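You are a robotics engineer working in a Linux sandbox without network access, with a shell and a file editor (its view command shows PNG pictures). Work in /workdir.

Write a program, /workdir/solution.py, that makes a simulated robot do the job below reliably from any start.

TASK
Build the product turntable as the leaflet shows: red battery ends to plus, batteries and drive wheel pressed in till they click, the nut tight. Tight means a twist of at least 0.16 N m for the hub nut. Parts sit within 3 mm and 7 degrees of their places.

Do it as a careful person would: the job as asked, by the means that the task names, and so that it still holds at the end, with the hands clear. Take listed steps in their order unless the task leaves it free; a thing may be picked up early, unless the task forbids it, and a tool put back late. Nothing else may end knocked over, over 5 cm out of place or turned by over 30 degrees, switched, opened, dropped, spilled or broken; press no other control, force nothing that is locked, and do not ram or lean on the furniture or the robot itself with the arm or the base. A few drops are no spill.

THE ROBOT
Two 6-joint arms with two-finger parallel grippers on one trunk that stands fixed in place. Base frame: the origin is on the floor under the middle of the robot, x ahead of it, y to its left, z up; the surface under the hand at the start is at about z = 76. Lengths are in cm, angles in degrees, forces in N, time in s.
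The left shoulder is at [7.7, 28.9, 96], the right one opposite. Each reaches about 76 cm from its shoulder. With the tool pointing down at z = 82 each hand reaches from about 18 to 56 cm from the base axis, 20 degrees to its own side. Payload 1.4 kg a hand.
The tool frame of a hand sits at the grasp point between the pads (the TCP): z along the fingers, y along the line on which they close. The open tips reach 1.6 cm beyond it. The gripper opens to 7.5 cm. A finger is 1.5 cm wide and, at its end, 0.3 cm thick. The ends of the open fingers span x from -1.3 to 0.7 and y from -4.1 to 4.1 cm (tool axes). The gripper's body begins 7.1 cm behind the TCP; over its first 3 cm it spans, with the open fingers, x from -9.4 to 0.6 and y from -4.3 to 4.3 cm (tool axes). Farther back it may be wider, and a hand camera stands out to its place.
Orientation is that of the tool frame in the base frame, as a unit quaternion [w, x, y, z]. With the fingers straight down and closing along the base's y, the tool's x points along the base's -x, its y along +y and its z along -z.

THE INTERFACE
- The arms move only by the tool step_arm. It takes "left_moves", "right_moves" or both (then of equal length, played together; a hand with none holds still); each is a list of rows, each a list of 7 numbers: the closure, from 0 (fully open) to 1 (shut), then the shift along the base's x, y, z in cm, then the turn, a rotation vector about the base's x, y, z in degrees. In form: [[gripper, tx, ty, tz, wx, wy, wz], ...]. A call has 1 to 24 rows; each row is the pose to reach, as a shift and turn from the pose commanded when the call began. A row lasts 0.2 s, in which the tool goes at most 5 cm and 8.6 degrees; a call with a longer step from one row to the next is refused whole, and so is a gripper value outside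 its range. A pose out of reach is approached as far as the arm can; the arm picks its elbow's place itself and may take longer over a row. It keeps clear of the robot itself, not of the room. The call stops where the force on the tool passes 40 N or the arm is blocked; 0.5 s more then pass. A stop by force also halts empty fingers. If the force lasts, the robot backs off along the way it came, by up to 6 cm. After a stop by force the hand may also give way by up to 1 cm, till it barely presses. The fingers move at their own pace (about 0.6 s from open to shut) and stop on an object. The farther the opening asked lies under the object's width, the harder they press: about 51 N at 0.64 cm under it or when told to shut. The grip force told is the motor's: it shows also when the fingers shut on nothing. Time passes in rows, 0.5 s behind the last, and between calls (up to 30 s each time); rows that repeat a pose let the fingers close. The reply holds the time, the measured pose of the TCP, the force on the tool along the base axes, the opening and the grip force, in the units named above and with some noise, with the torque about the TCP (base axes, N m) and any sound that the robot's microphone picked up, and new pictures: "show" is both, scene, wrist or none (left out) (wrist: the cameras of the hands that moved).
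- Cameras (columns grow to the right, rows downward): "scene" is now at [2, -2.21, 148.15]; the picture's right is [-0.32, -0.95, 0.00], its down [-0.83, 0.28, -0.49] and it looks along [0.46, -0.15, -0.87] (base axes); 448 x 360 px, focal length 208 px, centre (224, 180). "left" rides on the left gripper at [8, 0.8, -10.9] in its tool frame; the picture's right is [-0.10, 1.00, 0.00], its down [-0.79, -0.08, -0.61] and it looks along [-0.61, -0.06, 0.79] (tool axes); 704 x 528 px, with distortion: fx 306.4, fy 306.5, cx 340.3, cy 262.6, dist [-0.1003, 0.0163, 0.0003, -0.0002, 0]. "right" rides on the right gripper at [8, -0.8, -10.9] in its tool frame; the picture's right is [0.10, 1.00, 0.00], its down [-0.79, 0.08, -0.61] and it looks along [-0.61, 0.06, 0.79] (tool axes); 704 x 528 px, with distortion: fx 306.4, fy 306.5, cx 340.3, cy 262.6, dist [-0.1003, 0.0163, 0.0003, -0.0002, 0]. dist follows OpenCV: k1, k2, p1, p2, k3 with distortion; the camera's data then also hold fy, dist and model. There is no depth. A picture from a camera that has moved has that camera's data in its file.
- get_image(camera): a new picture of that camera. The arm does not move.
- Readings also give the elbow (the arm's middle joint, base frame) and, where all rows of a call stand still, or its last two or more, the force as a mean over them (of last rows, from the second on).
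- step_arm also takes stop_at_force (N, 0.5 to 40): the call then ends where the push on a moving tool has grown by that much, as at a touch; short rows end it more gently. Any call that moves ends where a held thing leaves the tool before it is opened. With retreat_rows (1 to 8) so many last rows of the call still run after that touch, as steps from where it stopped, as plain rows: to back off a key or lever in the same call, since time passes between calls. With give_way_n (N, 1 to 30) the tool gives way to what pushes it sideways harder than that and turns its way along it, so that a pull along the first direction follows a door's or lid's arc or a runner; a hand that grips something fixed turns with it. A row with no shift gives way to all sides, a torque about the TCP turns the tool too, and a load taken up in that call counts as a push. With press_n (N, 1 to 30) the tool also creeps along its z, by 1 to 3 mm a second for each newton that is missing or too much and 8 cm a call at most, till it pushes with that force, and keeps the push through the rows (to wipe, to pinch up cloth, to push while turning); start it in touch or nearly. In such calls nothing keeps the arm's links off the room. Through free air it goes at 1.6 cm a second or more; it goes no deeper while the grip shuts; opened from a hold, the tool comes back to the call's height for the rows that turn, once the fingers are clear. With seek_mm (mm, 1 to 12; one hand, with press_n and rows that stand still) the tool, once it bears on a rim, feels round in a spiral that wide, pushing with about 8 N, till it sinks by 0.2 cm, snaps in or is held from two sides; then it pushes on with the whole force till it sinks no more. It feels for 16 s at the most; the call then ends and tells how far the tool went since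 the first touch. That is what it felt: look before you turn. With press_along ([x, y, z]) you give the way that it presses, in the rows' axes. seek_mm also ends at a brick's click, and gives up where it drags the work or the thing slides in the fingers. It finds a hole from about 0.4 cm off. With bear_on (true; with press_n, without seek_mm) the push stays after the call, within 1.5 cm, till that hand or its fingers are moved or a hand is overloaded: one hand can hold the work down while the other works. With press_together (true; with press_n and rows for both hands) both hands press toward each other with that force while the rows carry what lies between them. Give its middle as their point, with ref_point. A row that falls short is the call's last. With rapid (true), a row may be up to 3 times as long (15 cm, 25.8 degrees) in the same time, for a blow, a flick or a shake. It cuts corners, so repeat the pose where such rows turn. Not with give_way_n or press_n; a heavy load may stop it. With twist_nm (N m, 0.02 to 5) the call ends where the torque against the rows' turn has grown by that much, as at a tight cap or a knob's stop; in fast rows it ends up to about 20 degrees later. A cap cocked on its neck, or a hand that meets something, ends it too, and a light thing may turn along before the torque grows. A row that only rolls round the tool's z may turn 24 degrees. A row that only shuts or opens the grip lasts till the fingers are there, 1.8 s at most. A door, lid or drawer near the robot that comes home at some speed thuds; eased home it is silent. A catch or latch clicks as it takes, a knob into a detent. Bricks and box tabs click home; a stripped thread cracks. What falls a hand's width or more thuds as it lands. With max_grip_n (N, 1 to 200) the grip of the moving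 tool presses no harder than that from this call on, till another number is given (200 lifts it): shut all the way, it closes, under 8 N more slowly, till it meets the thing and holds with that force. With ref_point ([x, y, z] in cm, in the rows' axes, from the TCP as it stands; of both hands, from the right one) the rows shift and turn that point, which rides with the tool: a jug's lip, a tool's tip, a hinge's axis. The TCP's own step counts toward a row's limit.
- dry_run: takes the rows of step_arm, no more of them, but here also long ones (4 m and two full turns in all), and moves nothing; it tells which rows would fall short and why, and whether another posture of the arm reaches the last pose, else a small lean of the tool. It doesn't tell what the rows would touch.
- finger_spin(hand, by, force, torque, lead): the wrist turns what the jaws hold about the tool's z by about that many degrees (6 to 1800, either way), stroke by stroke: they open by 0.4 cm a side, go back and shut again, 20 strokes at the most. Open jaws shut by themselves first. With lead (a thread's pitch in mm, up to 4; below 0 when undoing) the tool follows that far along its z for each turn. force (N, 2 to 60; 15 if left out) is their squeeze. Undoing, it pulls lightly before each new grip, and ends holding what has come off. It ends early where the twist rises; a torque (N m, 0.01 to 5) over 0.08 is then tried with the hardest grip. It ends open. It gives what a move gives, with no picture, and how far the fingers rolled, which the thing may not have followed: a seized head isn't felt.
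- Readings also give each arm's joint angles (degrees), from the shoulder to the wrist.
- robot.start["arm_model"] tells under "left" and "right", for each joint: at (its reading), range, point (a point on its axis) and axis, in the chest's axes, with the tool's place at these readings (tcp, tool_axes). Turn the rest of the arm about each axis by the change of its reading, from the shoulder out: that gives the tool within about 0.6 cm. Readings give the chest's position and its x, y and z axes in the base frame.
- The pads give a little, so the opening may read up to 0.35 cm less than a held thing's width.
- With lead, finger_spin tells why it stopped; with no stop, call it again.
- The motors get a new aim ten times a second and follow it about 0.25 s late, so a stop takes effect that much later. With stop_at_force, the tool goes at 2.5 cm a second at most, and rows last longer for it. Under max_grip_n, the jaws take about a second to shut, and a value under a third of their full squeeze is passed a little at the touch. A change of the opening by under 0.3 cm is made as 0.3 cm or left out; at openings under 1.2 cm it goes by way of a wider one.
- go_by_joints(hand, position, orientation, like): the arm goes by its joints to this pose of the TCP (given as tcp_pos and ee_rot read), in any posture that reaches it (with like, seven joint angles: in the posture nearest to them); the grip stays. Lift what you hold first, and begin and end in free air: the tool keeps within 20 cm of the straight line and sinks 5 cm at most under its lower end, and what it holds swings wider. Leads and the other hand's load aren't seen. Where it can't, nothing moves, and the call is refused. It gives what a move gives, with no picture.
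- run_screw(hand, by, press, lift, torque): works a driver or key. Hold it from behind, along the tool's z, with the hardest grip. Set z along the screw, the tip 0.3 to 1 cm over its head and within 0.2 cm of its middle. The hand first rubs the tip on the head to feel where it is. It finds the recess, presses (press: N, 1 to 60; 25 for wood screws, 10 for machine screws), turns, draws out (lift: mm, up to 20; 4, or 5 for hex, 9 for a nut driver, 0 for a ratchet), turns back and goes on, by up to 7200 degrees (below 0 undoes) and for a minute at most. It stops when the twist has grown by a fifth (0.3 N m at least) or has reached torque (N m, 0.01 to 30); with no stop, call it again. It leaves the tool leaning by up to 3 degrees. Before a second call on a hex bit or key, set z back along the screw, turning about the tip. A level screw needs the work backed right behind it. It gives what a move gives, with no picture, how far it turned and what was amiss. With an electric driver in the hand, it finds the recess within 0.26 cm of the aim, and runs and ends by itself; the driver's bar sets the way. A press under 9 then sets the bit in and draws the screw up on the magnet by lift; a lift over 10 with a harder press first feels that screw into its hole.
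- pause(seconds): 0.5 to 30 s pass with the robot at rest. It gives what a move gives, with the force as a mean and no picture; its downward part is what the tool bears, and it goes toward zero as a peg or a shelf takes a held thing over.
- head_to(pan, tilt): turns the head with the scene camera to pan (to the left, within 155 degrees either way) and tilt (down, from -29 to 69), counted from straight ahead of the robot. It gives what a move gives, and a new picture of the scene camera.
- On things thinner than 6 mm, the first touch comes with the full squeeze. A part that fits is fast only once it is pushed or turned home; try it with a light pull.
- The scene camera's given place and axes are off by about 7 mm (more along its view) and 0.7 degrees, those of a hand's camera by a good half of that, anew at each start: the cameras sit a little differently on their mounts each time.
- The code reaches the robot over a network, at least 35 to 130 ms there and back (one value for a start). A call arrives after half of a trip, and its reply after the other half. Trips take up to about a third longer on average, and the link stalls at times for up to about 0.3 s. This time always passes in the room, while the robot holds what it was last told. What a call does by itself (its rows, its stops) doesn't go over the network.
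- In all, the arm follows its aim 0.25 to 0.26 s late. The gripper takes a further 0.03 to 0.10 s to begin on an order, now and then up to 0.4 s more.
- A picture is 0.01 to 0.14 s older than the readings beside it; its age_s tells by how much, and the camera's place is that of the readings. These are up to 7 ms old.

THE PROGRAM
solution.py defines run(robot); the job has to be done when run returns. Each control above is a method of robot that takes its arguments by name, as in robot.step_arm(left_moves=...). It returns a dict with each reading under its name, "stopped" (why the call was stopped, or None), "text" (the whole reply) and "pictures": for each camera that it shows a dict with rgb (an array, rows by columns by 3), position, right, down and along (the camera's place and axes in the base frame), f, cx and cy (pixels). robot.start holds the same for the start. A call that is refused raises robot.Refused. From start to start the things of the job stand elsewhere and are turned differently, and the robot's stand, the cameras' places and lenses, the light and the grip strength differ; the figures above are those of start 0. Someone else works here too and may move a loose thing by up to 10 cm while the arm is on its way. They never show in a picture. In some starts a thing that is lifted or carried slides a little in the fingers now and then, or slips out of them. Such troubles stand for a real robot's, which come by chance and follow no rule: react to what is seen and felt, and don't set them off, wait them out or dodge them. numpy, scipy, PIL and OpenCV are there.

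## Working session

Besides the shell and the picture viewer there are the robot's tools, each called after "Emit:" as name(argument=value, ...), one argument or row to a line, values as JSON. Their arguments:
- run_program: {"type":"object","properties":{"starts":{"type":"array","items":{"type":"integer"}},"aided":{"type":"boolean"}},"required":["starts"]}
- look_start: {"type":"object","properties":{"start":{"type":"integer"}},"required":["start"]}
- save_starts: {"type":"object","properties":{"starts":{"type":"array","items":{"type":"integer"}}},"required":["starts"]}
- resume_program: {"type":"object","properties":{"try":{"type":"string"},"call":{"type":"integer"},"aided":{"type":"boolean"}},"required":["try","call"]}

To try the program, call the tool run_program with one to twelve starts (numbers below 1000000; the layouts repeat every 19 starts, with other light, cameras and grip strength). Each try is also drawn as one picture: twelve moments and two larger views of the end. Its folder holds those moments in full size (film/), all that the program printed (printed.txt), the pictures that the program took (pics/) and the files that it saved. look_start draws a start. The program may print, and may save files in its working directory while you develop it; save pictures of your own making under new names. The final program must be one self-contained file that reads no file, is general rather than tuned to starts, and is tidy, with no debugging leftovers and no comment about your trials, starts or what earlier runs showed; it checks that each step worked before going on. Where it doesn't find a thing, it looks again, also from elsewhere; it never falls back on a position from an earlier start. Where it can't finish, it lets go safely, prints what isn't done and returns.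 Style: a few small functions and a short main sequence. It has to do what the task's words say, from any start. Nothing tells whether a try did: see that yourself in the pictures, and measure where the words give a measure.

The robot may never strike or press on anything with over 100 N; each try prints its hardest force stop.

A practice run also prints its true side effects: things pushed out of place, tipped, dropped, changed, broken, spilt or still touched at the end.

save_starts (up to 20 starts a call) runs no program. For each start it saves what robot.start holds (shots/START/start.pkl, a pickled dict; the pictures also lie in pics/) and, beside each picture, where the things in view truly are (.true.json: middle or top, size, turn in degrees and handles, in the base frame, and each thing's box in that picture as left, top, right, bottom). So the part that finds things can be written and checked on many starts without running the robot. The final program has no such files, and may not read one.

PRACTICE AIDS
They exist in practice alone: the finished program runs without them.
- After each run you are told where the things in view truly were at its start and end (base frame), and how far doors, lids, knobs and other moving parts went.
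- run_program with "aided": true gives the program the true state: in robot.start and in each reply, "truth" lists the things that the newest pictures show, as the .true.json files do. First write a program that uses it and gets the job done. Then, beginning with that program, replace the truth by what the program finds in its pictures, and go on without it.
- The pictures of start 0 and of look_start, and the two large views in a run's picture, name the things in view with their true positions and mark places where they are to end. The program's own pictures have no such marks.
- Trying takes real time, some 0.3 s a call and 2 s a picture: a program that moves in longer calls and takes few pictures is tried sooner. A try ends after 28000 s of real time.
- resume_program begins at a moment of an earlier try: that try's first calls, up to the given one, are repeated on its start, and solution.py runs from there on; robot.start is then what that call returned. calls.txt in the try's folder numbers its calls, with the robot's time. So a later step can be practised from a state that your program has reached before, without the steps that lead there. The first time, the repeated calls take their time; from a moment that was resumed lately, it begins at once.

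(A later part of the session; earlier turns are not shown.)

```bash
cd /workdir && cat src/c_chain.py src/c_gripper.py src/d_models.py src/d_sorts.py
```

```text
# ---------------------------------------------------------------- the arms

JOINTS = [0, 1, 3, 4, 5, 6]


class Chain:
    """Forward and inverse kinematics of one arm: a turn, three parallel pitches, a wrist yaw and a roll."""

    def __init__(self, start, side):
        model, chest = start["arm_model"][side], np.array(start["chest position"])
        self.rest, self.limits = np.array(model["at"])[JOINTS], np.array(model["range"])[JOINTS]
        self.points, self.axes = np.array(model["point"])[JOINTS] + chest, unit(np.array(model["axis"])[JOINTS])
        self.tool = pose(model["tcp"] + chest, Rotation.from_matrix(np.array(model["tool_axes"]).T).as_matrix())
        self.foot = self.points[0]
        wrist = self.points[5] + self.axes[5] * ((self.points[4] - self.points[5]) @ self.axes[5])
        self.wrist_in_tool = apply(inv(self.tool), wrist)
        self.axes_in_tool = self.axes @ self.tool[:3, :3]
        out = np.cross(self.axes[1], Z)
        self.bearing = np.arctan2(out[1], out[0])
        self.links = np.diff([0] + [p[2] + 1j * ((p - self.foot) @ out) for p in (*self.points[1:4], wrist)])
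        self.yaw_axis = self.axes[4, 2] + 1j * (self.axes[4] @ out)
        self.limits[2, 0] = max(self.limits[2, 0], self.rest[2] - np.degrees(np.angle(self.links[2] / self.links[1])) + 14)
        self.hand = np.sign(self.axes[4] @ np.cross(self.axes[1], self.axes[5]))

    def forward(self, q):
        T = np.eye(4)
        for point, axis, turn in zip(self.points, self.axes, q - self.rest):
            R = rot(axis * turn)
            T = T @ pose(point - R @ point, R)
        return T @ self.tool

    def inverse(self, T):
        """Joint angles for one tool pose or a stack of them; the elbow is stretched where a pose is out of reach."""
        R = T[..., :3, :3]
        wrist = R @ self.wrist_in_tool + T[..., :3, 3] - self.foot * [1, 1, 0]
        out, roll_axis, carried = unit(wrist * [1, 1, 0]), R @ self.axes_in_tool[5], R @ self.axes_in_tool[4]
        across = np.cross(Z, out)
        yaw_axis = self.hand * unit(np.cross(across, roll_axis))
        pitch = np.angle((yaw_axis[..., 2] + 1j * dot(yaw_axis, out)) / self.yaw_axis)
        shoulder, upper, fore, hand = self.links
        span = wrist[..., 2] + 1j * dot(wrist, out) - hand * np.exp(1j * pitch) - shoulder
        cosine = (abs(span) ** 2 - abs(upper) ** 2 - abs(fore) ** 2) / (2 * abs(upper * fore))
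        elbow = np.arccos(np.clip(cosine, -1, 1)) - np.angle(fore / upper)
        lift = np.angle(span / (upper + fore * np.exp(1j * elbow)))
        turn = np.angle((out[..., 0] + 1j * out[..., 1]) * np.exp(-1j * self.bearing)) * self.axes[0, 2]
        yaw = -self.hand * (np.arcsin(dot(roll_axis, across)) - np.arcsin(self.axes[5] @ self.axes[1]))
        roll = np.arctan2(dot(np.cross(yaw_axis, carried), roll_axis), dot(yaw_axis, carried))
        return (self.rest + np.degrees(np.stack([turn, lift, elbow, pitch - lift - elbow, yaw, roll], -1)) + 180) % 360 - 180

    def room(self, q):
        """How many degrees these joint angles stay off the limits."""
        return np.minimum(q - self.limits[:, 0], self.limits[:, 1] - q).min(-1)


# ---------------------------------------------------------------- the gripper

DOWN = np.diag([-1.0, 1.0, -1.0])
TIP, TIP_HALF, OPEN = 1.6, 0.76, 7.5
# A finger's outline as its camera sees it, in tool axes, with y counted from the finger's inner face.
FINGER_OUTSIDE = np.array([[0.68, 0, 1.6], [0.68, 0.18, 1.6], [0.72, 0.28, 0.9], [0.71, 0.44, 0], [0.7, 0.53, -0.5], [0.73, 0.65, -1.2],
                           [0.73, 1.08, -2.2], [0.73, 1.5, -3.2]])
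FINGER_INSIDE = np.array([[-0.81, 0, 1.6], [-1.44, 0, 1], [-2.27, 0.02, 0], [-3.34, 0.1, -1.2], [-4.43, 0.17, -2.4]])
FINGER_ROOT = np.array([[-0.81, 0.2, 1.6], [0.73, 2.4, -5.4], [0.73, 0, -5.4], [-9, 0, -5.4], [-9, 2, -5.4]])
HAND_BLOCKS = np.array([[[-9.5, -4.8, -22], [1.5, 4.8, -5.6]], [[0, -3, -15], [10.5, 3, -9.3]]])


def closure_for(width):
    return float(np.clip(1 - width / OPEN, 0, 1))


def finger_points(points, width, side):
    return (points + Y * width / 2) * [1, side, 1]


def block_corners(block):
    return np.array(np.meshgrid(*block.T)).reshape(3, -1).T


def finger_edges(width):
    found = []
    for side in (1, -1):
        outside, inside = (finger_points(p, width, side) for p in (FINGER_OUTSIDE, FINGER_INSIDE))
        found.append(line_edge(*outside[:2], -Z, DARK, 0.05))
        found += [line_edge(a, b, -side * Y, DARK) for a, b in zip(outside[1:], outside[2:])]
        found += [line_edge(a, b, side * Y, DARK) for a, b in zip(inside, inside[1:])]
    return np.vstack(found)


def gripper_corners(width):
    finger = np.vstack([FINGER_OUTSIDE[[0, 1, 7]], FINGER_INSIDE[:1], FINGER_ROOT])
    return np.vstack([finger_points(finger, width, side) for side in (1, -1)] + [block_corners(b) for b in HAND_BLOCKS])


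def gripper_distance(points, width, opening):
    """About how far points in tool axes lie outside the hand while it closes from the opening to the width."""
    x, y, up = points[..., 0], abs(points[..., 1]), TIP - points[..., 2]
    outer = opening / 2 + np.interp(up, [0, 2.8, 7], [0.2, 0.66, 2.4])
    outside = np.stack([np.maximum(width / 2 - y, y - outer), np.maximum(x - TIP_HALF, -0.74 * (x + TIP_HALF + 0.92 * up)), np.maximum(-up, up - 9)])
    distance = norm(np.maximum(outside, 0), axis=0) + np.minimum(outside.max(0), 0)
    for low, high in HAND_BLOCKS:
        distance = np.minimum(distance, np.maximum(low - points, points - high).max(-1) - 0.5)
    return distance


# ---------------------------------------------------------------- the parts

# For each kind of face: how its edges stand out (None: they don't), and the tint that it passes by a threshold.
FACES = {"white": (WHITE, -YELLOW, -0.17), "steel": (ANY, -YELLOW, -0.19), "mirror": (ANY, -YELLOW, -0.5),
         "red": (RED, RED, 0.36), "yellow": (YELLOW, YELLOW, 0.46), "gold": (GOLD, YELLOW, 0.42), "teal": (TEAL, -RED, 0.06),
         "brass": (-RED, -RED, -0.55), "dot": (-YELLOW, ANY, -1), "hole": (DARK, ANY, -1), "plain": (ANY, ANY, -1), "unseen": (None, ANY, -1)}


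class Shape:
    """A solid of revolution about z. Its profile runs from the bottom to the top as (radius, height, the face that follows)."""

    def __init__(self, key_face, *profile):
        self.key_face = key_face
        self.profile = np.array([p[:2] for p in profile], float)
        self.faces = [p[2] for p in profile[:-1]]
        self.ways = unit(np.diff(self.profile, axis=0))
        self.radius, self.bottom, self.top = self.profile[:, 0].max(), self.profile[0, 1], self.profile[-1, 1]
        self.solids = [drum(a[0] - 0.03, a[1], b[1]) for a, b in zip(self.profile, self.profile[1:]) if a[0] == b[0]]
        self.points = np.vstack([ring(r, z, 0.9) for r, z in self.profile if r > 0])

    def resting_height(self, axis):
        """How far the shape's lowest point lies under its middle when its z points this way."""
        return (self.profile @ [norm(axis[:2]), -axis[2]]).max()

    def edges(self, eye):
        found = [e for i in range(len(self.faces)) for e in self._outline(i, eye)]
        found = np.vstack(found + [e for i in range(1, len(self.faces)) for e in self._circle(i, eye)])
        return found[~occluded(found[:, :3], eye, self.solids)]

    def _facing(self, i, points, eye):
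        return ((unit(points * [1, 1, 0]) * self.ways[i, 1] - Z * self.ways[i, 0]) * unit(eye - points)).sum(1)

    def _circle(self, i, eye):
        points = ring(*self.profile[i], 0.2)
        out = unit(points * [1, 1, 0])
        back, on = (out * r + Z * z for r, z in (-self.ways[i - 1], self.ways[i]))
        before, after = self._facing(i - 1, points, eye), self._facing(i, points, eye)
        below, above = (FACES[face][0] for face in self.faces[i - 1:i + 1])
        cases = [((before > 0) & (after <= 0), back, below), ((after > 0) & (before <= 0), on, above)]
        if self.faces[i - 1] != self.faces[i] and below is not None and above is not None:
            cases.append(((before > 0.15) & (after > 0.15), on, (above - below) / max(1, norm(above - below))))
        return [edge(points, np.cross(Z, out), way, colour)[seen] for seen, way, colour in cases if colour is not None]

    def _outline(self, i, eye):
        (r0, z0), (r1, z1), (dr, dz), colour = self.profile[i], self.profile[i + 1], self.ways[i], FACES[self.faces[i]][0]
        cosine = (r0 + dr * (eye[2] - z0) / max(dz, 1e-6)) / max(norm(eye[:2]), 1e-6)
        if colour is None or z1 - z0 < 0.25 or abs(cosine) > 0.98:
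            return []
        sides = [heading(np.degrees(np.arctan2(eye[1], eye[0]) + s * np.arccos(cosine))) for s in (1, -1)]
        return [line_edge(out * r0 + Z * z0, out * r1 + Z * z1, Z * dr - out * dz, colour, 0.16) for out in sides]

    def likeness(self, view, T):
        """From 0 to 1: how well the picture's colours suit the shape at T, and how much of it shows."""
        eye, passed, shown = apply(inv(T), view.T[:3, 3]), {}, []
        for i, face in enumerate(self.faces):
            a, b = self.profile[i:i + 2]
            if norm(b - a) > 0.3:
                points = np.vstack([ring(*(a + (b - a) * share), 0.3) for share in (0.3, 0.7)])
                uv = view.project(apply(T, points[(self._facing(i, points, eye) > 0.25) & ~occluded(points, eye, self.solids)]))
                shown += list(view.shows(uv))
                passed.setdefault(face, []).extend(np.log(view.sample(uv[view.shows(uv)]) + 15) @ FACES[face][1] > FACES[face][2])
        shares = [np.mean(p) / 0.75 for p in passed.values() if len(p) > 5]
        return min(shares + [1, len(passed[self.key_face]) / 8]) * min(1, np.sum(shown) / (0.75 * len(shown) + 1))


BATTERY = Shape("red", (0, -2.5, "plain"), (0.5, -2.5, "white"), (0.7, -2.48, "white"), (0.7, 1.0, "red"), (0.7, 2.38, "red"),
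                (0.5, 2.4, "unseen"), (0, 2.4))
MOTOR = Shape("gold", (0, -1.05, "unseen"), (1.24, -1.05, "mirror"), (1.24, 0.2, "gold"), (1.24, 0.93, "steel"), (1.18, 1.03, "steel"),
              (0.19, 1.03, "plain"), (0.19, 2.1, "plain"), (0, 2.25))
WHEEL = Shape("red", (0, -0.55, "brass"), (0.65, -0.55, "red"), (1.08, -0.55, "red"), (1.35, -0.28, "red"), (1.35, 0.28, "red"),
              (1.08, 0.55, "red"), (0.65, 0.55, "brass"), (0, 0.55))
ROLLER = Shape("yellow", (0, -0.9, "dot"), (0.3, -0.9, "yellow"), (0.88, -0.9, "yellow"), (1, -0.78, "yellow"), (1, 0.78, "yellow"),
               (0.88, 0.9, "yellow"), (0.3, 0.9, "dot"), (0, 0.9))
PLATTER = Shape("white", (0, -1.45, "white"), (8.5, -1.45, "white"), (8.5, -0.2, "white"), (2.1, -0.2, "unseen"), (2.1, 1.45, "unseen"),
                (0.8, 1.45, "white"), (0.63, 1.45, "hole"), (0, 1.45))
NUT = Shape("steel", (0, -0.75, "hole"), (0.42, -0.75, "steel"), (1.45, -0.75, "unseen"), (1.46, 0.68, "plain"), (1.45, 0.72, "steel"),
            (0.42, 0.75, "hole"), (0, 0.75))
PLINTH = Shape("teal", (0, -2.15, "teal"), (2.7, -2.15, "teal"), (2.7, 2.08, "teal"), (2.63, 2.15, "teal"), (0, 2.15))

BAYS = [pose([-1.2, y, 0]) for y in (2.71, -2.71)]
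POCKETS = [pose(heading(turn) * 6.01, rot(Z * turn)) for turn in (61.9, 180, -61.9)]
MOTOR_RING = X * 5.98


class Product:
    """The turntable's base with the parts fitted to it so far. Its x points the way of the batteries' plus ends."""

    def __init__(self):
        self.pose, self.fitted = None, []
        self.solids = [drum(0.6, 0, 6.3), drum(0.42, 0, 7.7)]
        edges = [circle_edge(Z * 2, 8.5, DARK, 0.36), circle_edge(Z * 2, 8.11, DARK, 0.36), circle_edge(Z * 7.9, 0.3, ANY),
                 circle_edge(MOTOR_RING + Z * 1.69, 1.27, DARK), circle_edge(MOTOR_RING + Z * 1.69, 1.6, LIGHT)]
        self.outer_rim = len(edges[0])
        blocks = [(T, 2.59, 2.92, -0.61, 0.61, 2.41) for T in BAYS]
        blocks += [(T, 1.49, 2.11, *y, 1.96) for T in BAYS for y in ((0.75, 1.06), (-1.06, -0.75))]
        blocks += [block for T in POCKETS for block in ((T, -1.32, 1.32, 1.11, 1.37, 3.52), (T, 1.05, 1.32, -1.11, 1.11, 2.93))]
        for T, *sizes, top in blocks:
            for side in (T, T @ turned(Z * 180)):
                self.solids.append(box(*sizes, 0, top, side))
                edges.append(placed(side, rectangle_edge(*sizes, top, LIGHT)))
        for T in BAYS:
            edges += [placed(T, rectangle_edge(-2.3, 0.72, -0.56, 0.56, 1.25, WHITE)), placed(T, rectangle_edge(0.72, 2.3, -0.51, 0.51, 1.25, RED))]
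        self.solids += [box(-1.32, 1.32, -1.37, 1.37, 0, 2.5, T) for T in POCKETS]
        self.bare_edges = np.vstack(edges)
        self.bare_points = np.vstack([self.bare_edges[::2, :3]] + [ring(0.6, z, 1) for z in np.arange(2, 8.5, 0.98)])

    def edges(self, eye):
        found, solids = self.bare_edges, self.solids + [s for shape, T in self.fitted for s in solids_at(T, shape.solids)]
        near_rim = (np.arange(len(found)) < self.outer_rim) & (((eye - found[:, :3]) * found[:, 6:9]).sum(1) < 0)
        found = np.vstack([found[~near_rim]] + [placed(T, shape.edges(apply(inv(T), eye))) for shape, T in self.fitted if shape is PLATTER])
        return found[~occluded(found[:, :3], eye, solids)]

    def points(self):
        return apply(self.pose, np.vstack([self.bare_points] + [apply(T, shape.points) for shape, T in self.fitted]))


# ---------------------------------------------------------------- how each kind of part is found, held and fitted

# The patch of colour by which a part is first noticed: where it lies along the part's axis and over the table, and how far off it may lead.
Mark = namedtuple("Mark", "colour radius offset height slide least candidates")
Grip = namedtuple("Grip", "T width side cost")
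Kind = namedtuple("Kind", "name shape mark postures grips rests reversible")
UPRIGHT, HEAD_FIRST, FOOT_FIRST, BY_ENDS = np.eye(4), turned(Y * 90), turned(Y * -90), turned(X * 90)


def grips(side, width, depth, leans, shifts=(0,), cost=0):
    """Tool poses in a part's axes that come from one side, with the fingertips' lowest corner depth beyond the part's middle."""
    found = []
    for lean in sorted({sign * lean for lean in leans for sign in (1, -1)}):
        R, sign = rot(Y * lean) @ DOWN, -1 if lean > 0 else 1
        corner = X * sign * -max(0.3, TIP_HALF - abs(lean) / 60) - Z * depth
        for shift in shifts:
            found.append(Grip(side @ pose(corner + X * shift - R @ [sign * TIP_HALF, 0, TIP], R), width, side, cost + abs(shift)))
    return found


def flat(step, circle=360):
    return [heading(turn) for turn in range(0, circle, step)]


BATTERIES = Kind("battery", BATTERY, Mark(RED, 0.7, 1.7, 0.7, 0.5, 0.08, 6), flat(15),
                 [g for side in (HEAD_FIRST, FOOT_FIRST) for g in grips(side, 1.4, 0.42, (0, 10, 20, 30), (0, 0.4, -0.4))]
                 + grips(BY_ENDS, 5.0, 0.45, (0,), cost=2), flat(30), False)
MOTORS = Kind("motor", MOTOR, Mark(GOLD, 0.6, 0.55, 1.2, 1.4, 0.08, 8), [Z] + flat(24),
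              grips(UPRIGHT, 2.5, -0.15, (0, 12, 24, 35)) + grips(UPRIGHT, 2.5, 0.4, (0, 12, 24, 35))
              + [g for side in (HEAD_FIRST, FOOT_FIRST) for g in grips(side, 2.5, 0.6, (0, 12, 24, 35))], [Z] + flat(45), False)
WHEELS = Kind("drive wheel", WHEEL, Mark(RED, 1.4, 0, 0.55, 0.8, 0.06, 5), [Z], grips(UPRIGHT, 2.7, 0.3, (0, 8, 16, 24, 32)), [Z], True)
ROLLERS = Kind("roller", ROLLER, Mark(YELLOW, 1.0, 0, 1.0, 0.5, 0.08, 7), [Z] + flat(20, 180),
               grips(BY_ENDS, 1.8, 0.35, (0,)) + grips(UPRIGHT, 2.0, 0.45, (0, 12, 24, 35), cost=1)
               + grips(HEAD_FIRST, 2.0, 0.55, (0, 12, 24, 35), cost=1), flat(30, 180), True)
PLATTERS = Kind("platter", PLATTER, Mark(WHITE, 8.5, 0, 1.45, 4, 0.08, 2), [Z], grips(UPRIGHT, 4.2, -0.1, (0, 8, 16, 24, 32)), [Z], False)
NUTS = Kind("hub nut", NUT, Mark(DARK, 0.42, 0.75, 1.4, 0.8, 0.14, 14), [Z] + [unit(Z + 0.55 * way) for way in flat(60)],
            grips(UPRIGHT, 2.95, 0.4, (0, 8, 16, 24, 32)), [Z], True)
PLINTHS = Kind("plinth", PLINTH, Mark(TEAL, 2.7, 0, 2.15, 2.5, 0.08, 3), [Z], grips(UPRIGHT, 5.4, 0, (0, 10, 20, 30, 40)), [Z], False)
# The parts in the order in which they are told apart: the plainest to see first.
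PARTS = [PLATTERS, PLINTHS, WHEELS, BATTERIES, BATTERIES, ROLLERS, ROLLERS, ROLLERS, MOTORS, NUTS]


class Part:
    def __init__(self, kind):
        self.kind, self.shape, self.pose = kind, kind.shape, None

    def points(self):
        return apply(self.pose, self.shape.points)
```

```bash
cd /workdir && cat src/e_find.py src/f_arm.py src/g_calibrate.py src/h_bench.py
```

```text
# ---------------------------------------------------------------- finding things

def from_above(view, centre, reach, z, step):
    """The picture laid out on the level z around a centre: points, log colours, and which of them show."""
    steps = np.arange(-reach, reach, step)
    points = np.stack([*np.meshgrid(centre[0] + steps, centre[1] + steps), np.full((len(steps),) * 2, z)], -1)
    local = apply(inv(view.T), points)
    uv = view.pixels(local)
    steep = np.minimum(local[..., 2], view.T[2, 3] - z) > 0.5 * norm(local, axis=2)
    return points, np.log(view.sample(uv) + 15), view.shows(uv) & steep


def spots(view, colour, radius, z, centre, reach, count):
    """The places on the level z where a patch of this colour and radius stands out most."""
    points, colours, shown = from_above(view, centre, reach, z, max(radius / 4, 0.2))
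    size, shown = radius / max(radius / 4, 0.2), shown.astype(np.float32)
    tint = (colours @ colour).astype(np.float32) * shown
    near, far = (cv2.GaussianBlur(tint, (0, 0), s * size) / (cv2.GaussianBlur(shown, (0, 0), s * size) + 1e-4) for s in (0.6, 1.3))
    strength = (near - far) * shown
    peaks = (strength == cv2.dilate(strength, np.ones((int(2 * size) + 3,) * 2))) & (strength > 0.04)
    order = np.argsort(-strength[peaks])[:count]
    return points[peaks][order], strength[peaks][order]


def ranked(view, model, guesses, reach):
    """The guesses, each slid over the picture by up to reach cm to where it suits best; the most promising first."""
    scored = []
    for T in guesses:
        pixels = reach * view.f[0] / norm(T[:3, 3] - view.T[:3, 3])
        shift, score = best_shift(view, T, model(apply(inv(T), view.T[:3, 3])), 2 * round(pixels / 2 + 0.5))
        scored.append((score, slid(view, T, shift)))
    return [T for score, T in sorted(scored, key=lambda entry: -entry[0]) if score > 0.2]


def best_of(fits):
    return max(fits, key=lambda fit: fit[1], default=(None, 0.0))


def fit_part(views, shape, T, slack, **options):
    T, quality = fit_pose(views, shape.edges, T, slack, **options)
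    return T, quality * max(shape.likeness(view, T) for view in views)


def sightings(view, kind, centre, reach):
    """Poses and qualities of what looks like this kind of part near a centre."""
    found, mark = [], kind.mark
    for spot, strength in zip(*spots(view, mark.colour, mark.radius, LEVEL + mark.height, centre, reach, mark.candidates)):
        if strength > mark.least:
            ray = unit(spot - view.T[:3, 3])
            marks = [spot + ray * (LEVEL + kind.shape.resting_height(axis) + mark.offset * axis[2] - spot[2]) / ray[2] for axis in kind.postures]
            guesses = ranked(view, kind.shape.edges, [along(p - mark.offset * axis, axis) for p, axis in zip(marks, kind.postures)], mark.slide)
            found.append(best_of(fit_part([view], kind.shape, T, [0.3, 0.3, 0.3, 6, 6, 6], reaches=(4, 3, 2))
                                 for T in guesses[:3] if kind.shape.likeness(view, T) > 0.3))
    return [fit for fit in found if fit[1] > 0.25]


def base_spot(view, centre, reach):
    """Where a dark disc as large as the base stands out most, or None."""
    points, strengths = spots(view, DARK, 8.5, LEVEL + 1.5, centre, reach, 4)
    return [p - Z * 1.5 for p in points[strengths > 0.1]]


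def find_base(view, product, guesses, reach):
    """The base's pose in a hand camera's picture, and the quality of that fit."""
    fits = [fit_pose([view], product.edges, T, [2, 2, 2, 6, 6, 6], (6, 6, 4, 3, 2, 2)) for T in ranked(view, product.edges, guesses, reach)[:3]]
    return best_of((T, quality * min(1, in_picture(view, T, product.edges(apply(inv(T), view.T[:3, 3])))[2].sum() / 250)) for T, quality in fits)


def search_base(view, product, centre, reach):
    for spot in base_spot(view, centre, reach)[:2]:
        T, quality = find_base(view, product, [pose(spot, rot(Z * turn)) for turn in range(0, 360, 8)], 1.5)
        if quality > 0.6:
            return T, quality
    return None, 0.0


# ---------------------------------------------------------------- moving an arm

STICTION = np.array([0.35, 0.9, 0.7, 0.6, 0.6, 0.5])  # degrees that a joint's command leads before the joint follows
FREE_AIR = LEVEL + 10


class Trouble(Exception):
    """A step did not work."""


class Arm:
    """One arm. Its poses are true ones: what the motors read, corrected by the arm's calibration."""

    def __init__(self, robot, side):
        self.robot, self.side, self.chain = robot, side, Chain(robot.start, side)
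        self.sign = 1 if side == "left" else -1
        self.errors, self.sag, self.gains = np.zeros(9), np.zeros(6), np.ones(3)
        self.closure, self.load, self.other = 0.0, np.zeros((0, 3)), None
        self.note(robot.start)
        self.aim = self.chain.inverse(self.read)
        self.mount = inv(self.read) @ View(robot.start["pictures"][side]).T

    def note(self, reply):
        w, *xyz = reply[self.side + "_ee_rot"]
        self.read = pose(reply[self.side + "_tcp_pos"], Rotation.from_quat([*xyz, w]).as_matrix())
        self.reply, self.width = reply, reply[self.side + "_width"]

    def true(self, q, errors=None):
        errors = self.errors if errors is None else errors
        return moved(self.chain.forward(q + errors[:6]), errors[6:])

    def joints(self, T):
        return self.chain.inverse(moved(T, -self.errors[6:])) - self.errors[:6]

    @property
    def q(self):
        return self.chain.inverse(self.read)

    @property
    def pose(self):
        return self.true(self.q)

    def step(self, path, **options):
        """One call that leads the command through these joint angles."""
        start, poses = self.chain.forward(self.aim), [self.chain.forward(q) for q in path]
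        rows = [[self.closure, *(T - start)[:3, 3].tolist(), *rotvec(T @ inv(start)).tolist()] for T in poses]
        self.note(self.robot.step_arm(**{self.side + "_moves": rows}, **options))
        cut_short = self.reply["stopped"] or "out of reach" in self.reply["text"]
        self.aim = self.q + self.sag if cut_short or "press_n" in options else path[-1]
        if cut_short and not options.keys() & {"press_n", "stop_at_force", "twist_nm"}:
            raise Trouble(f"the {self.side} arm was stopped: {self.reply['stopped'] or 'out of reach'}")

    def follow(self, stops, pace=3.0):
        """Go through these joint angles at no more than pace cm a row."""
        path = [self.aim]
        for q in stops:
            count = 1
            while True:
                part = np.linspace(path[-1], q, count + 1)
                poses = [self.chain.forward(p) for p in part]
                size = max(max(norm(g[:3]) / pace, norm(g[3:]) / 8) for g in map(gap, poses, poses[1:]))
                if size <= 1:
                    break
                count = max(count + 1, int(count * size))
            path += list(part[1:])
        for first in range(1, len(path), 24):
            self.step(path[first:first + 24])

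    def within_limits(self, T):
        return self.joints(T).clip(*(self.chain.limits + [3, -3]).T)

    def lift_needed(self, T):
        return max(0, FREE_AIR - apply(T, np.vstack([gripper_corners(self.width), self.load]))[:, 2].min())

    def travel(self, goal, opening=None):
        """Go to a pose by way of the free air above the work."""
        start = self.pose
        self.closure = self.closure if opening is None else closure_for(opening)
        rise, fall = ([moved(T, Z * z) for z in np.linspace(0, self.lift_needed(T), 1 + int(np.ceil(self.lift_needed(T) / 3)))] for T in (start, goal))
        across = [self.true(q) for q in np.linspace(self.within_limits(rise[-1]), self.within_limits(fall[-1]), 2 + int(norm(gap(start, goal)) / 25))]
        stops = rise[1:] + [moved(T, Z * self.lift_needed(T)) for T in across[1:-1]] + fall[::-1]
        self.follow([self.within_limits(T) + self.sag for T in stops])

    def park(self):
        goal = pose([26, 45 * self.sign, 98], DOWN)
        if norm((self.pose - goal)[:3, 3]) > 4:
            self.travel(goal)

    def turning(self, T, shift):
        """The way that each joint turns when the tool at T is shifted."""
        return np.where(self.joints(moved(T, 0.3 * unit(shift))) - self.joints(T) > -0.02, 1, -1)

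    def settle(self, T, up, tolerance):
        """Come to rest at T from above, again and again until the sticking joints land within the tolerance."""
        goal, lead = self.joints(T), 0.6 * STICTION * self.turning(T, -up)
        above = self.joints(moved(T, 0.5 * up))
        for attempt in range(8):
            self.follow([q + self.sag for q in (above - 4 * lead, above - 4 * lead, above - lead, (above + goal) / 2 + lead, goal + lead)])
            miss = (self.pose - T)[:3, 3]
            self.sag += (goal - self.q) * (0.9 if attempt == 0 or norm(miss) > 0.3 else 0.45)
            if norm(np.cross(miss, up)) < tolerance * (1 + attempt / 6) and abs(miss @ up) < 0.2:
                return

    def slide(self, shift, pace=0.7):
        """Go along a straight line, carrying on where the command stands."""
        start, lead = self.pose, self.aim - self.q
        count = int(np.ceil(norm(shift) / pace))
        self.follow([self.within_limits(moved(start, shift * (i + 1) / count)) + lead for i in range(count)])

    def rise(self, shift):
        """Go along a straight line against the last move."""
        command = self.q + self.sag + 0.6 * STICTION * self.turning(self.pose, shift)
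        start, lead, count = self.pose, command - self.q, int(np.ceil(norm(shift)))
        self.follow([self.within_limits(moved(start, shift * (i + 1) / count)) + lead for i in range(count)])

    def set_opening(self, width, **options):
        self.closure = closure_for(width)
        self.step([self.aim] * 2, **options)

    def press(self, force, way=-Z, rows=3, **options):
        self.step([self.aim] * rows, press_n=force, press_along=(self.read[:3, :3] @ self.pose[:3, :3].T @ way).tolist(), **options)

    def look(self):
        view = View(self.robot.get_image(camera=self.side)["pictures"][self.side], self.gains)
        view.q, view.width = self.q, self.width
        return self.place_view(view)

    def place_view(self, view):
        """Give a view of this hand's camera its calibrated pose, and mask the gripper in it."""
        tool = self.true(view.q)
        view.T, view.hidden[:] = tool @ self.mount, 0
        for side in (1, -1):
            for piece in ([FINGER_OUTSIDE[:6], FINGER_INSIDE[:4]], [FINGER_OUTSIDE[5:], FINGER_INSIDE[3:], FINGER_ROOT[1:]]):
                view.hide(apply(tool, finger_points(np.vstack(piece), view.width, side)))
        view.hide(apply(tool, block_corners(np.array([[-9.5, -6, -9], [1, 6, -5.4]]))))
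        return view

    def costs(self, poses, obstacles, floor, width, opening):
        """How awkward each pose is for this arm: leaning, near a joint's limit, or close to things. Infinite where it can't be taken."""
        lean, room = angle(poses[:, :3, 2], -Z), self.chain.room(self.joints(poses))
        cost = np.where((lean < 50) & (room > 4), (lean / 30) ** 2 + (np.maximum(14 - room, 0) / 8) ** 2, np.inf)
        usable = np.flatnonzero(np.isfinite(cost))
        if len(usable):
            R, p = poses[usable, :3, :3], poses[usable, :3, 3]
            corners = gripper_corners(opening)
            height = (R[:, 2] @ corners.T + p[:, 2:] - np.where(corners[:, 2] > 0, floor - 0.25, LEVEL + 1.2)).min(1)
            near = obstacles[norm(obstacles - p.mean(0), axis=1) < 19 + norm(p - p.mean(0), axis=1).max()]
            local = ((near - p[:, None]) @ R).astype(np.float32)
            clearance = np.minimum(gripper_distance(local, width, opening).min(1, initial=9), height)
            cost[usable] += np.where(clearance > -0.15, (np.maximum(0.55 - clearance, 0) / 0.2) ** 2, np.inf)
        return cost

    def vantage(self, target, wish, distance, obstacles, floor):
        """The cost and pose of the best place from which the camera sees a target over the fingertips, looking about along wish."""
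        turns = np.array([rot(Z * yaw) @ rot(Y * pitch) @ DOWN for yaw in range(-180, 180, 12) for pitch in (12, 0, -10, -20, -30, -40)])
        sight, reaches = turns @ unit([-0.36, 0, 1]), np.array([1, 1.2, 1.45, 1.75, 2.1])
        poses = np.array([pose(target - s * distance * r - R @ self.mount[:3, 3], R) for r in reaches for R, s in zip(turns, sight)])
        cost = self.costs(poses, obstacles + Z * 1.5, floor, OPEN, OPEN) + np.add.outer(8 * (reaches - 1), (angle(sight, wish) / 15) ** 2).ravel()
        return cost.min(), poses[cost.argmin()]


# ---------------------------------------------------------------- calibration

ERROR_SPREAD = np.array([1, 1, 1, 3, 1.5, 3, 0.15, 0.15, 0.15])
SIGHTING_SPREAD = np.array([0.08, 0.08, 0.08, 0.25, 0.25, 0.25])


def calibrate_camera(arm, views):
    """Find where the camera truly sits from the open fingers in its pictures."""
    outline = finger_edges(OPEN)
    for view in views:
        view.T, view.hidden[:] = arm.mount, 0
    guesses = [pose(T[:3, 3]) for view in views[:3] for T in ranked(view, lambda eye: outline, [np.eye(4)], 1.3)]
    T, quality = best_of(fit_pose(views, lambda eye: outline, T, [0.5] * 3 + [0.02] * 3, (8, 6, 4, 3, 2)) for T in guesses)
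    if quality < 0.4:
        raise Trouble(f"the {arm.side} camera doesn't make out its fingers")
    arm.mount = inv(T) @ arm.mount


def calibrate_joints(arm, seen, known):
    """Find the joints' offsets with which all sightings (joint angles, the base in tool axes) show one level base.
    known is that base's pose as the other arm has it, or None. Returns the base's pose and the sightings that agree."""
    first = arm.true(seen[0][0]) @ seen[0][1]
    first = pose([*first[:2, 3], LEVEL], rot(Z * np.degrees(np.arctan2(first[1, 0], first[0, 0]))))

    def base(x):
        return nudged(first, [*x[9:12], 0, 0, x[12]])

    def misses(x):
        return np.array([gap(base(x), arm.true(q, x[:9]) @ T) for q, T in seen])

    def misfit(x):
        shared = np.tanh(gap(base(x), known) / SIGHTING_SPREAD / 20) * 10 if known is not None else []
        return np.r_[(misses(x) / SIGHTING_SPREAD).ravel(), x[:9] / ERROR_SPREAD, x[11] / 0.15, shared]

    x = least_squares(misfit, np.r_[arm.errors, np.zeros(4)], loss="soft_l1", f_scale=2, diff_step=None, max_nfev=25).x
    arm.errors = x[:9]
    return base(x), [sighting for sighting, miss in zip(seen, misses(x)) if norm(miss[:3]) < 0.6]


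def calibrate(arm, views, product, centre):
    """Calibrate an arm, its camera's place and its colours from views of the base. Returns the base's pose."""
    calibrate_camera(arm, views)
    seen, colours, base, agreeing = [], [], product.pose, []
    for view in views:
        T, quality = find_base(arm.place_view(view), product, [base], 4) if base is not None else (None, 0)
        if quality < 0.6:
            T, quality = search_base(view, product, centre, 18)
        if quality > 0.6:
            seen.append((view.q, inv(arm.true(view.q)) @ T))
            uv = view.project(apply(T, np.vstack([ring(r, 1.5, 0.3) for r in np.arange(1, 7.6, 0.5)])))
            colours.append(view.sample(uv[view.shows(uv)]).mean(0))
            base, agreeing = calibrate_joints(arm, seen, product.pose)
    if len(agreeing) < max(2, 0.7 * len(seen)):
        raise Trouble(f"the {arm.side} camera doesn't see the base well enough")
    gains = 60 / np.median(colours, axis=0)
    arm.gains = arm.gains * gains
    for view in views:
        arm.place_view(view).smooth *= gains.astype(np.float32)
    return base


# ---------------------------------------------------------------- knowing where things are

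# What each camera looks at in a survey, as an offset from the base (mirrored for the right arm), and by how much it turns for it.
SURVEY = [((0, 0), 0), ((-2, 2), 55), ((-2, 2), -55), ((-9, 16), 0), ((5, 20), 0), ((15, 6), 0)]


class Bench:
    """The arms, the product, and the parts that still lie about."""

    def __init__(self, robot):
        self.robot, self.product = robot, Product()
        self.arms = left, right = Arm(robot, "left"), Arm(robot, "right")
        left.other, right.other = right, left
        self.loose, self.views, self.failures = [Part(kind) for kind in PARTS], [], []

    def obstacles(self, but=None):
        return np.vstack([self.product.points()] + [part.points() for part in self.loose if part is not but and part.pose is not None])

    def spot_base(self):
        """Places where the head's camera sees something like the base."""
        for arm in self.arms:
            arm.park()
        view = View(self.robot.head_to(pan=0, tilt=55)["pictures"]["scene"])
        return base_spot(view, [44, 0], 32)

    def look_around(self, arm, centre, plan):
        arm.other.park()
        views = []
        for (x, y), turn in plan:
            target = centre + [x, y * arm.sign, 1]
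            wish = rot(Z * turn) @ unit((target - arm.chain.foot) * [1, 1, 0]) * 0.5 - Z
            cost, T = arm.vantage(target, wish, 27, np.zeros((0, 3)), FREE_AIR + 1)
            if np.isfinite(cost):
                arm.travel(T, OPEN)
                views.append(arm.look())
        return views

    def set_up(self):
        """Find the base, calibrate both arms on it and find the parts."""
        centre = self.spot_base()[0]
        for arm in sorted(self.arms, key=lambda arm: norm(arm.chain.foot - centre)):
            views = self.look_around(arm, centre, SURVEY)
            self.product.pose = calibrate(arm, views, self.product, centre)
            self.views += views
        self.find_parts(self.views, self.loose)

    def find_parts(self, views, parts):
        """Give each of these parts the free place at which the views agree best that one of its kind lies."""
        centre, seen = self.product.pose[:3, 3], {}
        for part in parts:
            part.pose = None
        for part in parts:
            kind = part.kind
            if kind.name not in seen:
                seen[kind.name] = [fit for view in views for fit in sightings(view, kind, centre, 42)]
            taken = [(other.pose, other.shape) for other in self.loose if other.pose is not None] + [(self.product.pose, PLATTER)]
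            free = [(T, quality) for T, quality in seen[kind.name] if all(norm((T - P)[:2, 3]) > max(1.5, shape.radius - 1) for P, shape in taken)]
            support = [sum(sorted(q for S, q in free if norm((S - T)[:2, 3]) < 1.2 + kind.shape.radius / 3)[-3:]) + quality for T, quality in free]
            if free and max(support) > 0.9:
                part.pose = free[np.argmax(support)][0]
```

```bash
cd /workdir && cat dev.py ex.py truth.py mont.py
```

```text
# ================================================================ development only
import pickle, time, builtins
np.set_printoptions(suppress=True,precision=2,linewidth=200)
LOG=open('log.txt','w')
def log(*a): builtins.print(*a,file=LOG,flush=True)
TRUTH={}
class Spy:
    def __init__(s,r): s.r=r; s.n=0; s.start=r.start; s.Refused=r.Refused; s.take(r.start)
    def take(s,o):
        if o.get('truth'):
            for n in {t['name'] for t in o['truth']}: TRUTH[n]=[t for t in o['truth'] if t['name']==n]
    def __getattr__(s,k):
        def f(**a):
            o=getattr(s.r,k)(**a); s.n+=1; s.take(o); return o
        return f
_look=Arm.look
def look(self):
    v=_look(self); v.n=self.robot.n; v.side=self.side; v.gains=self.gains; VIEWS.append(v); return v
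Arm.look=look
VIEWS=[]
def dump_views():
    pickle.dump([dict(n=v.n,side=v.side,T=v.T,q=v.q,width=v.width,gains=v.gains) for v in VIEWS],open('views.pkl','wb'))
def run(robot):
    t0=time.process_time()
    b=Bench(Spy(robot)); b.set_up()
    log('cpu',time.process_time()-t0,'calls',b.robot.n)
    for a in b.arms: log(a.side,a.errors,a.mount[:3,3],a.gains)
    B=b.product.pose; log('base',B[:3,3],rotvec(B))
    for p in b.loose: log(p.kind.name,None if p.pose is None else (p.pose[:3,3],p.pose[:3,2]))
    for v in b.views: v.gains=[a for a in b.arms if a.side==v.side][0].gains
    dump_views(); pickle.dump((B,[(p.kind.name,p.pose) for p in b.loose]),open('found.pkl','wb'))
import json,glob
def things(s):
    out=[]
    for c in ['scene','left','right']:
        for t in json.load(open(f'shots/{s}/pics/000_{c}.true.json'))['things']:
            if not any(o['name']==t['name'] and o['centre']==t['centre'] for o in out): out.append(t)
    return out
if __name__=='__main__':
    import pickle
    for s in range(19):
        d=pickle.load(open(f'shots/{s}/start.pkl','rb'))
        print('---',s,d['left_tcp_pos'],d['right_tcp_pos'],d['head pan, tilt'],d['pictures']['scene']['f'],d['pictures']['left']['f'],d['pictures']['right']['f'],d['chest position'])
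        for t in sorted(things(s),key=lambda t:t['name']):
            if t['name'] in('mobile phone','table tripod','demonstration ear block'): continue
            print('  ',t['name'][:12],t['centre'],t.get('yaw'),t.get('tilt'),t.get('foot_top_z'), t['size'] if s<2 else '')
import sys,cv2,numpy as np
# usage: mont.py out cols scale files...  (pictures are turned upright)
out,cols,sc=sys.argv[1],int(sys.argv[2]),float(sys.argv[3])
ims=[]
for f in sys.argv[4:]:
    im=cv2.imread(f)
    im=cv2.resize(im,None,fx=sc,fy=sc,interpolation=cv2.INTER_CUBIC if sc>1 else cv2.INTER_AREA)
    cv2.putText(im,f.split('/')[-1],(5,18),0,.6,(0,255,255),2); ims.append(im)
h=max(i.shape[0] for i in ims); w=max(i.shape[1] for i in ims)
ims=[cv2.copyMakeBorder(i,0,h-i.shape[0],0,w-i.shape[1],0) for i in ims]
while len(ims)%cols: ims.append(ims[0]*0)
cv2.imwrite(out,np.vstack([np.hstack(ims[i:i+cols]) for i in range(0,len(ims),cols)]))
```

Emit:
run_program(
  starts=[0,4],
  aided=true,
)

```text
start 0: the program crashed; ended at 7 s after 3 calls; force stops 0; side effects: none; picture: runs/009_start0/film.png
truly, at the start (base frame, cm): turntable base middle [41.5, -11.7, 80.7], turned -91.0 degrees; roller middle [29.9, 8.8, 77.8], turned -118.0 degrees; roller middle [36.4, 0.4, 78.4], turned -101.0 degrees; roller middle [43.0, 1.8, 78.5], turned 127.0 degrees; motor middle [44.8, 13.9, 78.4], turned -25.0 degrees; platter middle [37.9, -41.4, 78.2], turned 21.0 degrees; plinth middle [54.5, -5.6, 78.9], turned 80.0 degrees; battery middle [55.4, -23.7, 77.5], turned 148.0 degrees; battery middle [55.0, -13.6, 77.5], turned 97.0 degrees; drive wheel middle [40.2, 10.5, 77.3], turned 69.0 degrees; hub nut middle [51.3, 13.8, 77.5], turned -80.0 degrees; ribbed parts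 board middle [42.6, 3.3, 77.2], turned -91.0 degrees; birch work board middle [43.4, -14.0, 76.4], turned -91.0 degrees; table tripod middle [60.1, -67.8, 94.2], turned -90.0 degrees; mobile phone middle [55.3, -75.5, 108.4], turned -112.0 degrees; demonstration ear block middle [56.5, 38.4, 78.1], turned -90.0 degrees
truly, at the end (base frame, cm): turntable base middle [41.5, -11.7, 80.7], turned -91.0 degrees; roller middle [29.9, 8.8, 77.8], turned -118.0 degrees; roller middle [36.4, 0.4, 78.4], turned -101.0 degrees; roller middle [43.0, 1.8, 78.5], turned 127.0 degrees; motor middle [44.8, 13.9, 78.4], turned -25.0 degrees; platter middle [37.9, -41.4, 78.2], turned 21.0 degrees; plinth middle [54.5, -5.6, 78.9], turned 80.0 degrees; battery middle [55.4, -23.7, 77.5], turned 148.0 degrees; battery middle [55.0, -13.6, 77.5], turned 97.0 degrees; drive wheel middle [40.2, 10.5, 77.3], turned 69.0 degrees; hub nut middle [51.3, 13.8, 77.5], turned -80.0 degrees; table tripod middle [60.1, -67.8, 94.2], turned -90.0 degrees; mobile phone middle [55.3, -75.5, 108.4], turned -112.0 degrees; ribbed parts board middle [42.6, 3.3, 77.2], turned -91.0 degrees; birch work board middle [43.4, -14.0, 76.4], turned -91.0 degrees
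truly, parts that move: camera swivel arm turns from -90 (shut) to 90 (open) degrees: -0 at the start, -0 to -0 on the way, -0 at the end
Traceback (most recent call last):
  File "solution.py", line 938, in run
    b=Bench(Spy(robot)); b.set_up()
                         ~~~~~~~~^^
  File "solution.py", line 893, in set_up
    views = self.look_around(arm, centre, SURVEY)
  File "solution.py", line 885, in look_around
    arm.travel(T, OPEN)
    ~~~~~~~~~~^^^^^^^^^
  File "solution.py", line 711, in travel
    self.follow([self.within_limits(T) + self.sag for T in stops])
    ~~~~~~~~~~~^^^^^^^^^^^^^^^^^^^^^^^^^^^^^^^^^^^^^^^^^^^^^^^^^^^
  File "solution.py", line 696, in follow
    self.step(path[first:first + 24])
    ~~~~~~~~~^^^^^^^^^^^^^^^^^^^^^^^^
  File "solution.py", line 680, in step
    raise Trouble(f"the {self.side} arm was stopped: {self.reply['stopped'] or 'out of reach'}")
<run_path>.Trouble: the left arm was stopped: out of reach

start 4: the program crashed; ended at 22 s after 15 calls; force stops 0; side effects: none; picture: runs/009_start4/film.png
truly, at the start (base frame, cm): turntable base middle [50.6, 1.5, 80.7], turned -91.0 degrees; roller middle [39.2, 23.1, 77.8], turned 163.0 degrees; roller middle [45.4, 16.6, 78.4], turned -94.0 degrees; roller middle [52.7, 10.8, 77.7], turned 144.0 degrees; motor middle [34.9, 1.8, 77.2], turned -92.0 degrees; platter middle [50.4, -24.4, 78.2], turned -173.0 degrees; plinth middle [68.4, -1.9, 78.7], turned -75.0 degrees; battery middle [57.3, 22.1, 77.5], turned -160.0 degrees; drive wheel middle [47.9, 24.3, 77.3], turned -177.0 degrees; hub nut middle [62.6, 27.0, 77.5], turned -121.0 degrees; birch work board middle [52.5, -0.8, 76.4], turned -91.0 degrees; ribbed parts board middle [51.7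, 16.5, 77.2], turned -91.0 degrees
truly, at the end (base frame, cm): turntable base middle [50.6, 1.5, 80.7], turned -91.0 degrees; roller middle [39.2, 23.1, 77.8], turned 163.0 degrees; roller middle [45.4, 16.6, 78.4], turned -94.0 degrees; roller middle [52.7, 10.8, 77.7], turned 144.0 degrees; motor middle [34.9, 1.8, 77.2], turned -92.0 degrees; platter middle [50.4, -24.4, 78.2], turned -173.0 degrees; plinth middle [68.4, -1.9, 78.7], turned -75.0 degrees; battery middle [67.8, 10.8, 77.3], turned 167.0 degrees; battery middle [57.3, 22.1, 77.5], turned -160.0 degrees; drive wheel middle [47.9, 24.3, 77.3], turned -177.0 degrees; hub nut middle [62.6, 27.0, 77.5], turned -121.0 degrees; birch work board middle [52.5, -0.8, 76.4], turned -91.0 degrees; ribbed parts board middle [51.7, 16.5, 77.2], turned -91.0 degrees; turntable leaflet middle [86.1, 5.3, 89.3], turned -88.0 degrees; right mouse button middle [84.8, -35.4, 78.5], slid to -0.0 (shut 0.0, open 0.1); mouse wheel middle [85.5, -36.7, 78.4], turned to -0.0 degrees (shut 0.0, open 360.0)
truly, parts that move: right mouse button slides from 0 (shut) to 1 (open) mm: -0 at the start, -0 to -0 on the way, -0 at the end; mouse wheel turns from 0 (shut) to 360 (open) degrees: -0 at the start, -0 to -0 on the way, -0 at the end; left mouse button slides from 0 (shut) to 1 (open) mm: -0 at the start, -0 to -0 on the way, -0 at the end
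Traceback (most recent call last):
  File "solution.py", line 938, in run
    b=Bench(Spy(robot)); b.set_up()
                         ~~~~~~~~^^
  File "solution.py", line 894, in set_up
    self.product.pose = calibrate(arm, views, self.product, centre)
                        ~~~~~~~~~^^^^^^^^^^^^^^^^^^^^^^^^^^^^^^^^^^
  File "solution.py", line 844, in calibrate
    raise Trouble(f"the {arm.side} camera doesn't see the base well enough")
<run_path>.Trouble: the right camera doesn't see the base well enough
```

```bash
cd /workdir && cat runs/009_start0/calls.txt | cut -c1-600; echo; cat runs/009_start4/calls.txt | cut -c1-300; ls runs/009_start4 runs/009_start4/pics
```

```text
1 3.5 s step_arm
2 4.8 s head_to
3 6.8 s step_arm

1 1.3 s step_arm
2 4.9 s step_arm
3 6.0 s head_to
4 10.7 s step_arm
5 10.8 s get_image
6 12.7 s step_arm
7 12.8 s get_image
8 15.5 s step_arm
9 15.6 s get_image
10 17.8 s step_arm
11 17.9 s get_image
12 19.7 s step_arm
13 19.8 s get_image
14 21.7 s step_arm
15 21.8 s get_image
runs/009_start4:
calls.txt
film
film.png
log.txt
pics
printed.txt
solution.py

runs/009_start4/pics:
000_left.json
000_left.png
000_right.json
000_right.png
000_scene.json
000_scene.png
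003_scene.json
003_scene.png
005_right.json
005_right.png
008_right.json
008_right.png
010_right.json
010_right.png
013_right.json
013_right.png
015_right.json
015_right.png
017_right.json
017_right.png
```

```bash
cd /workdir && df -h . | tail -1; du -sh runs; cat runs/009_start4/pics/005_right.json; python mont.py v/a.png 3 0.6 runs/009_start4/pics/003_scene.png runs/009_start4/pics/0{05,08,10,13,15,17}_right.png runs/009_start0/pics/*scene.png
```

```text
/dev/vda        252G  1.9G   80G   3% /
405M	runs
{"position": [35.95, -10.57, 98.96], "right": [-0.659, 0.7513, -0.0368], "down": [0.3855, 0.3794, 0.8411], "along": [0.6458, 0.5401, -0.5397], "f": 306.4, "cx": 340.3, "cy": 262.6, "fy": 306.5, "dist": [-0.1003, 0.0163, 0.0003, -0.0002, 0], "model": "radial", "age_s": 0.039}
```

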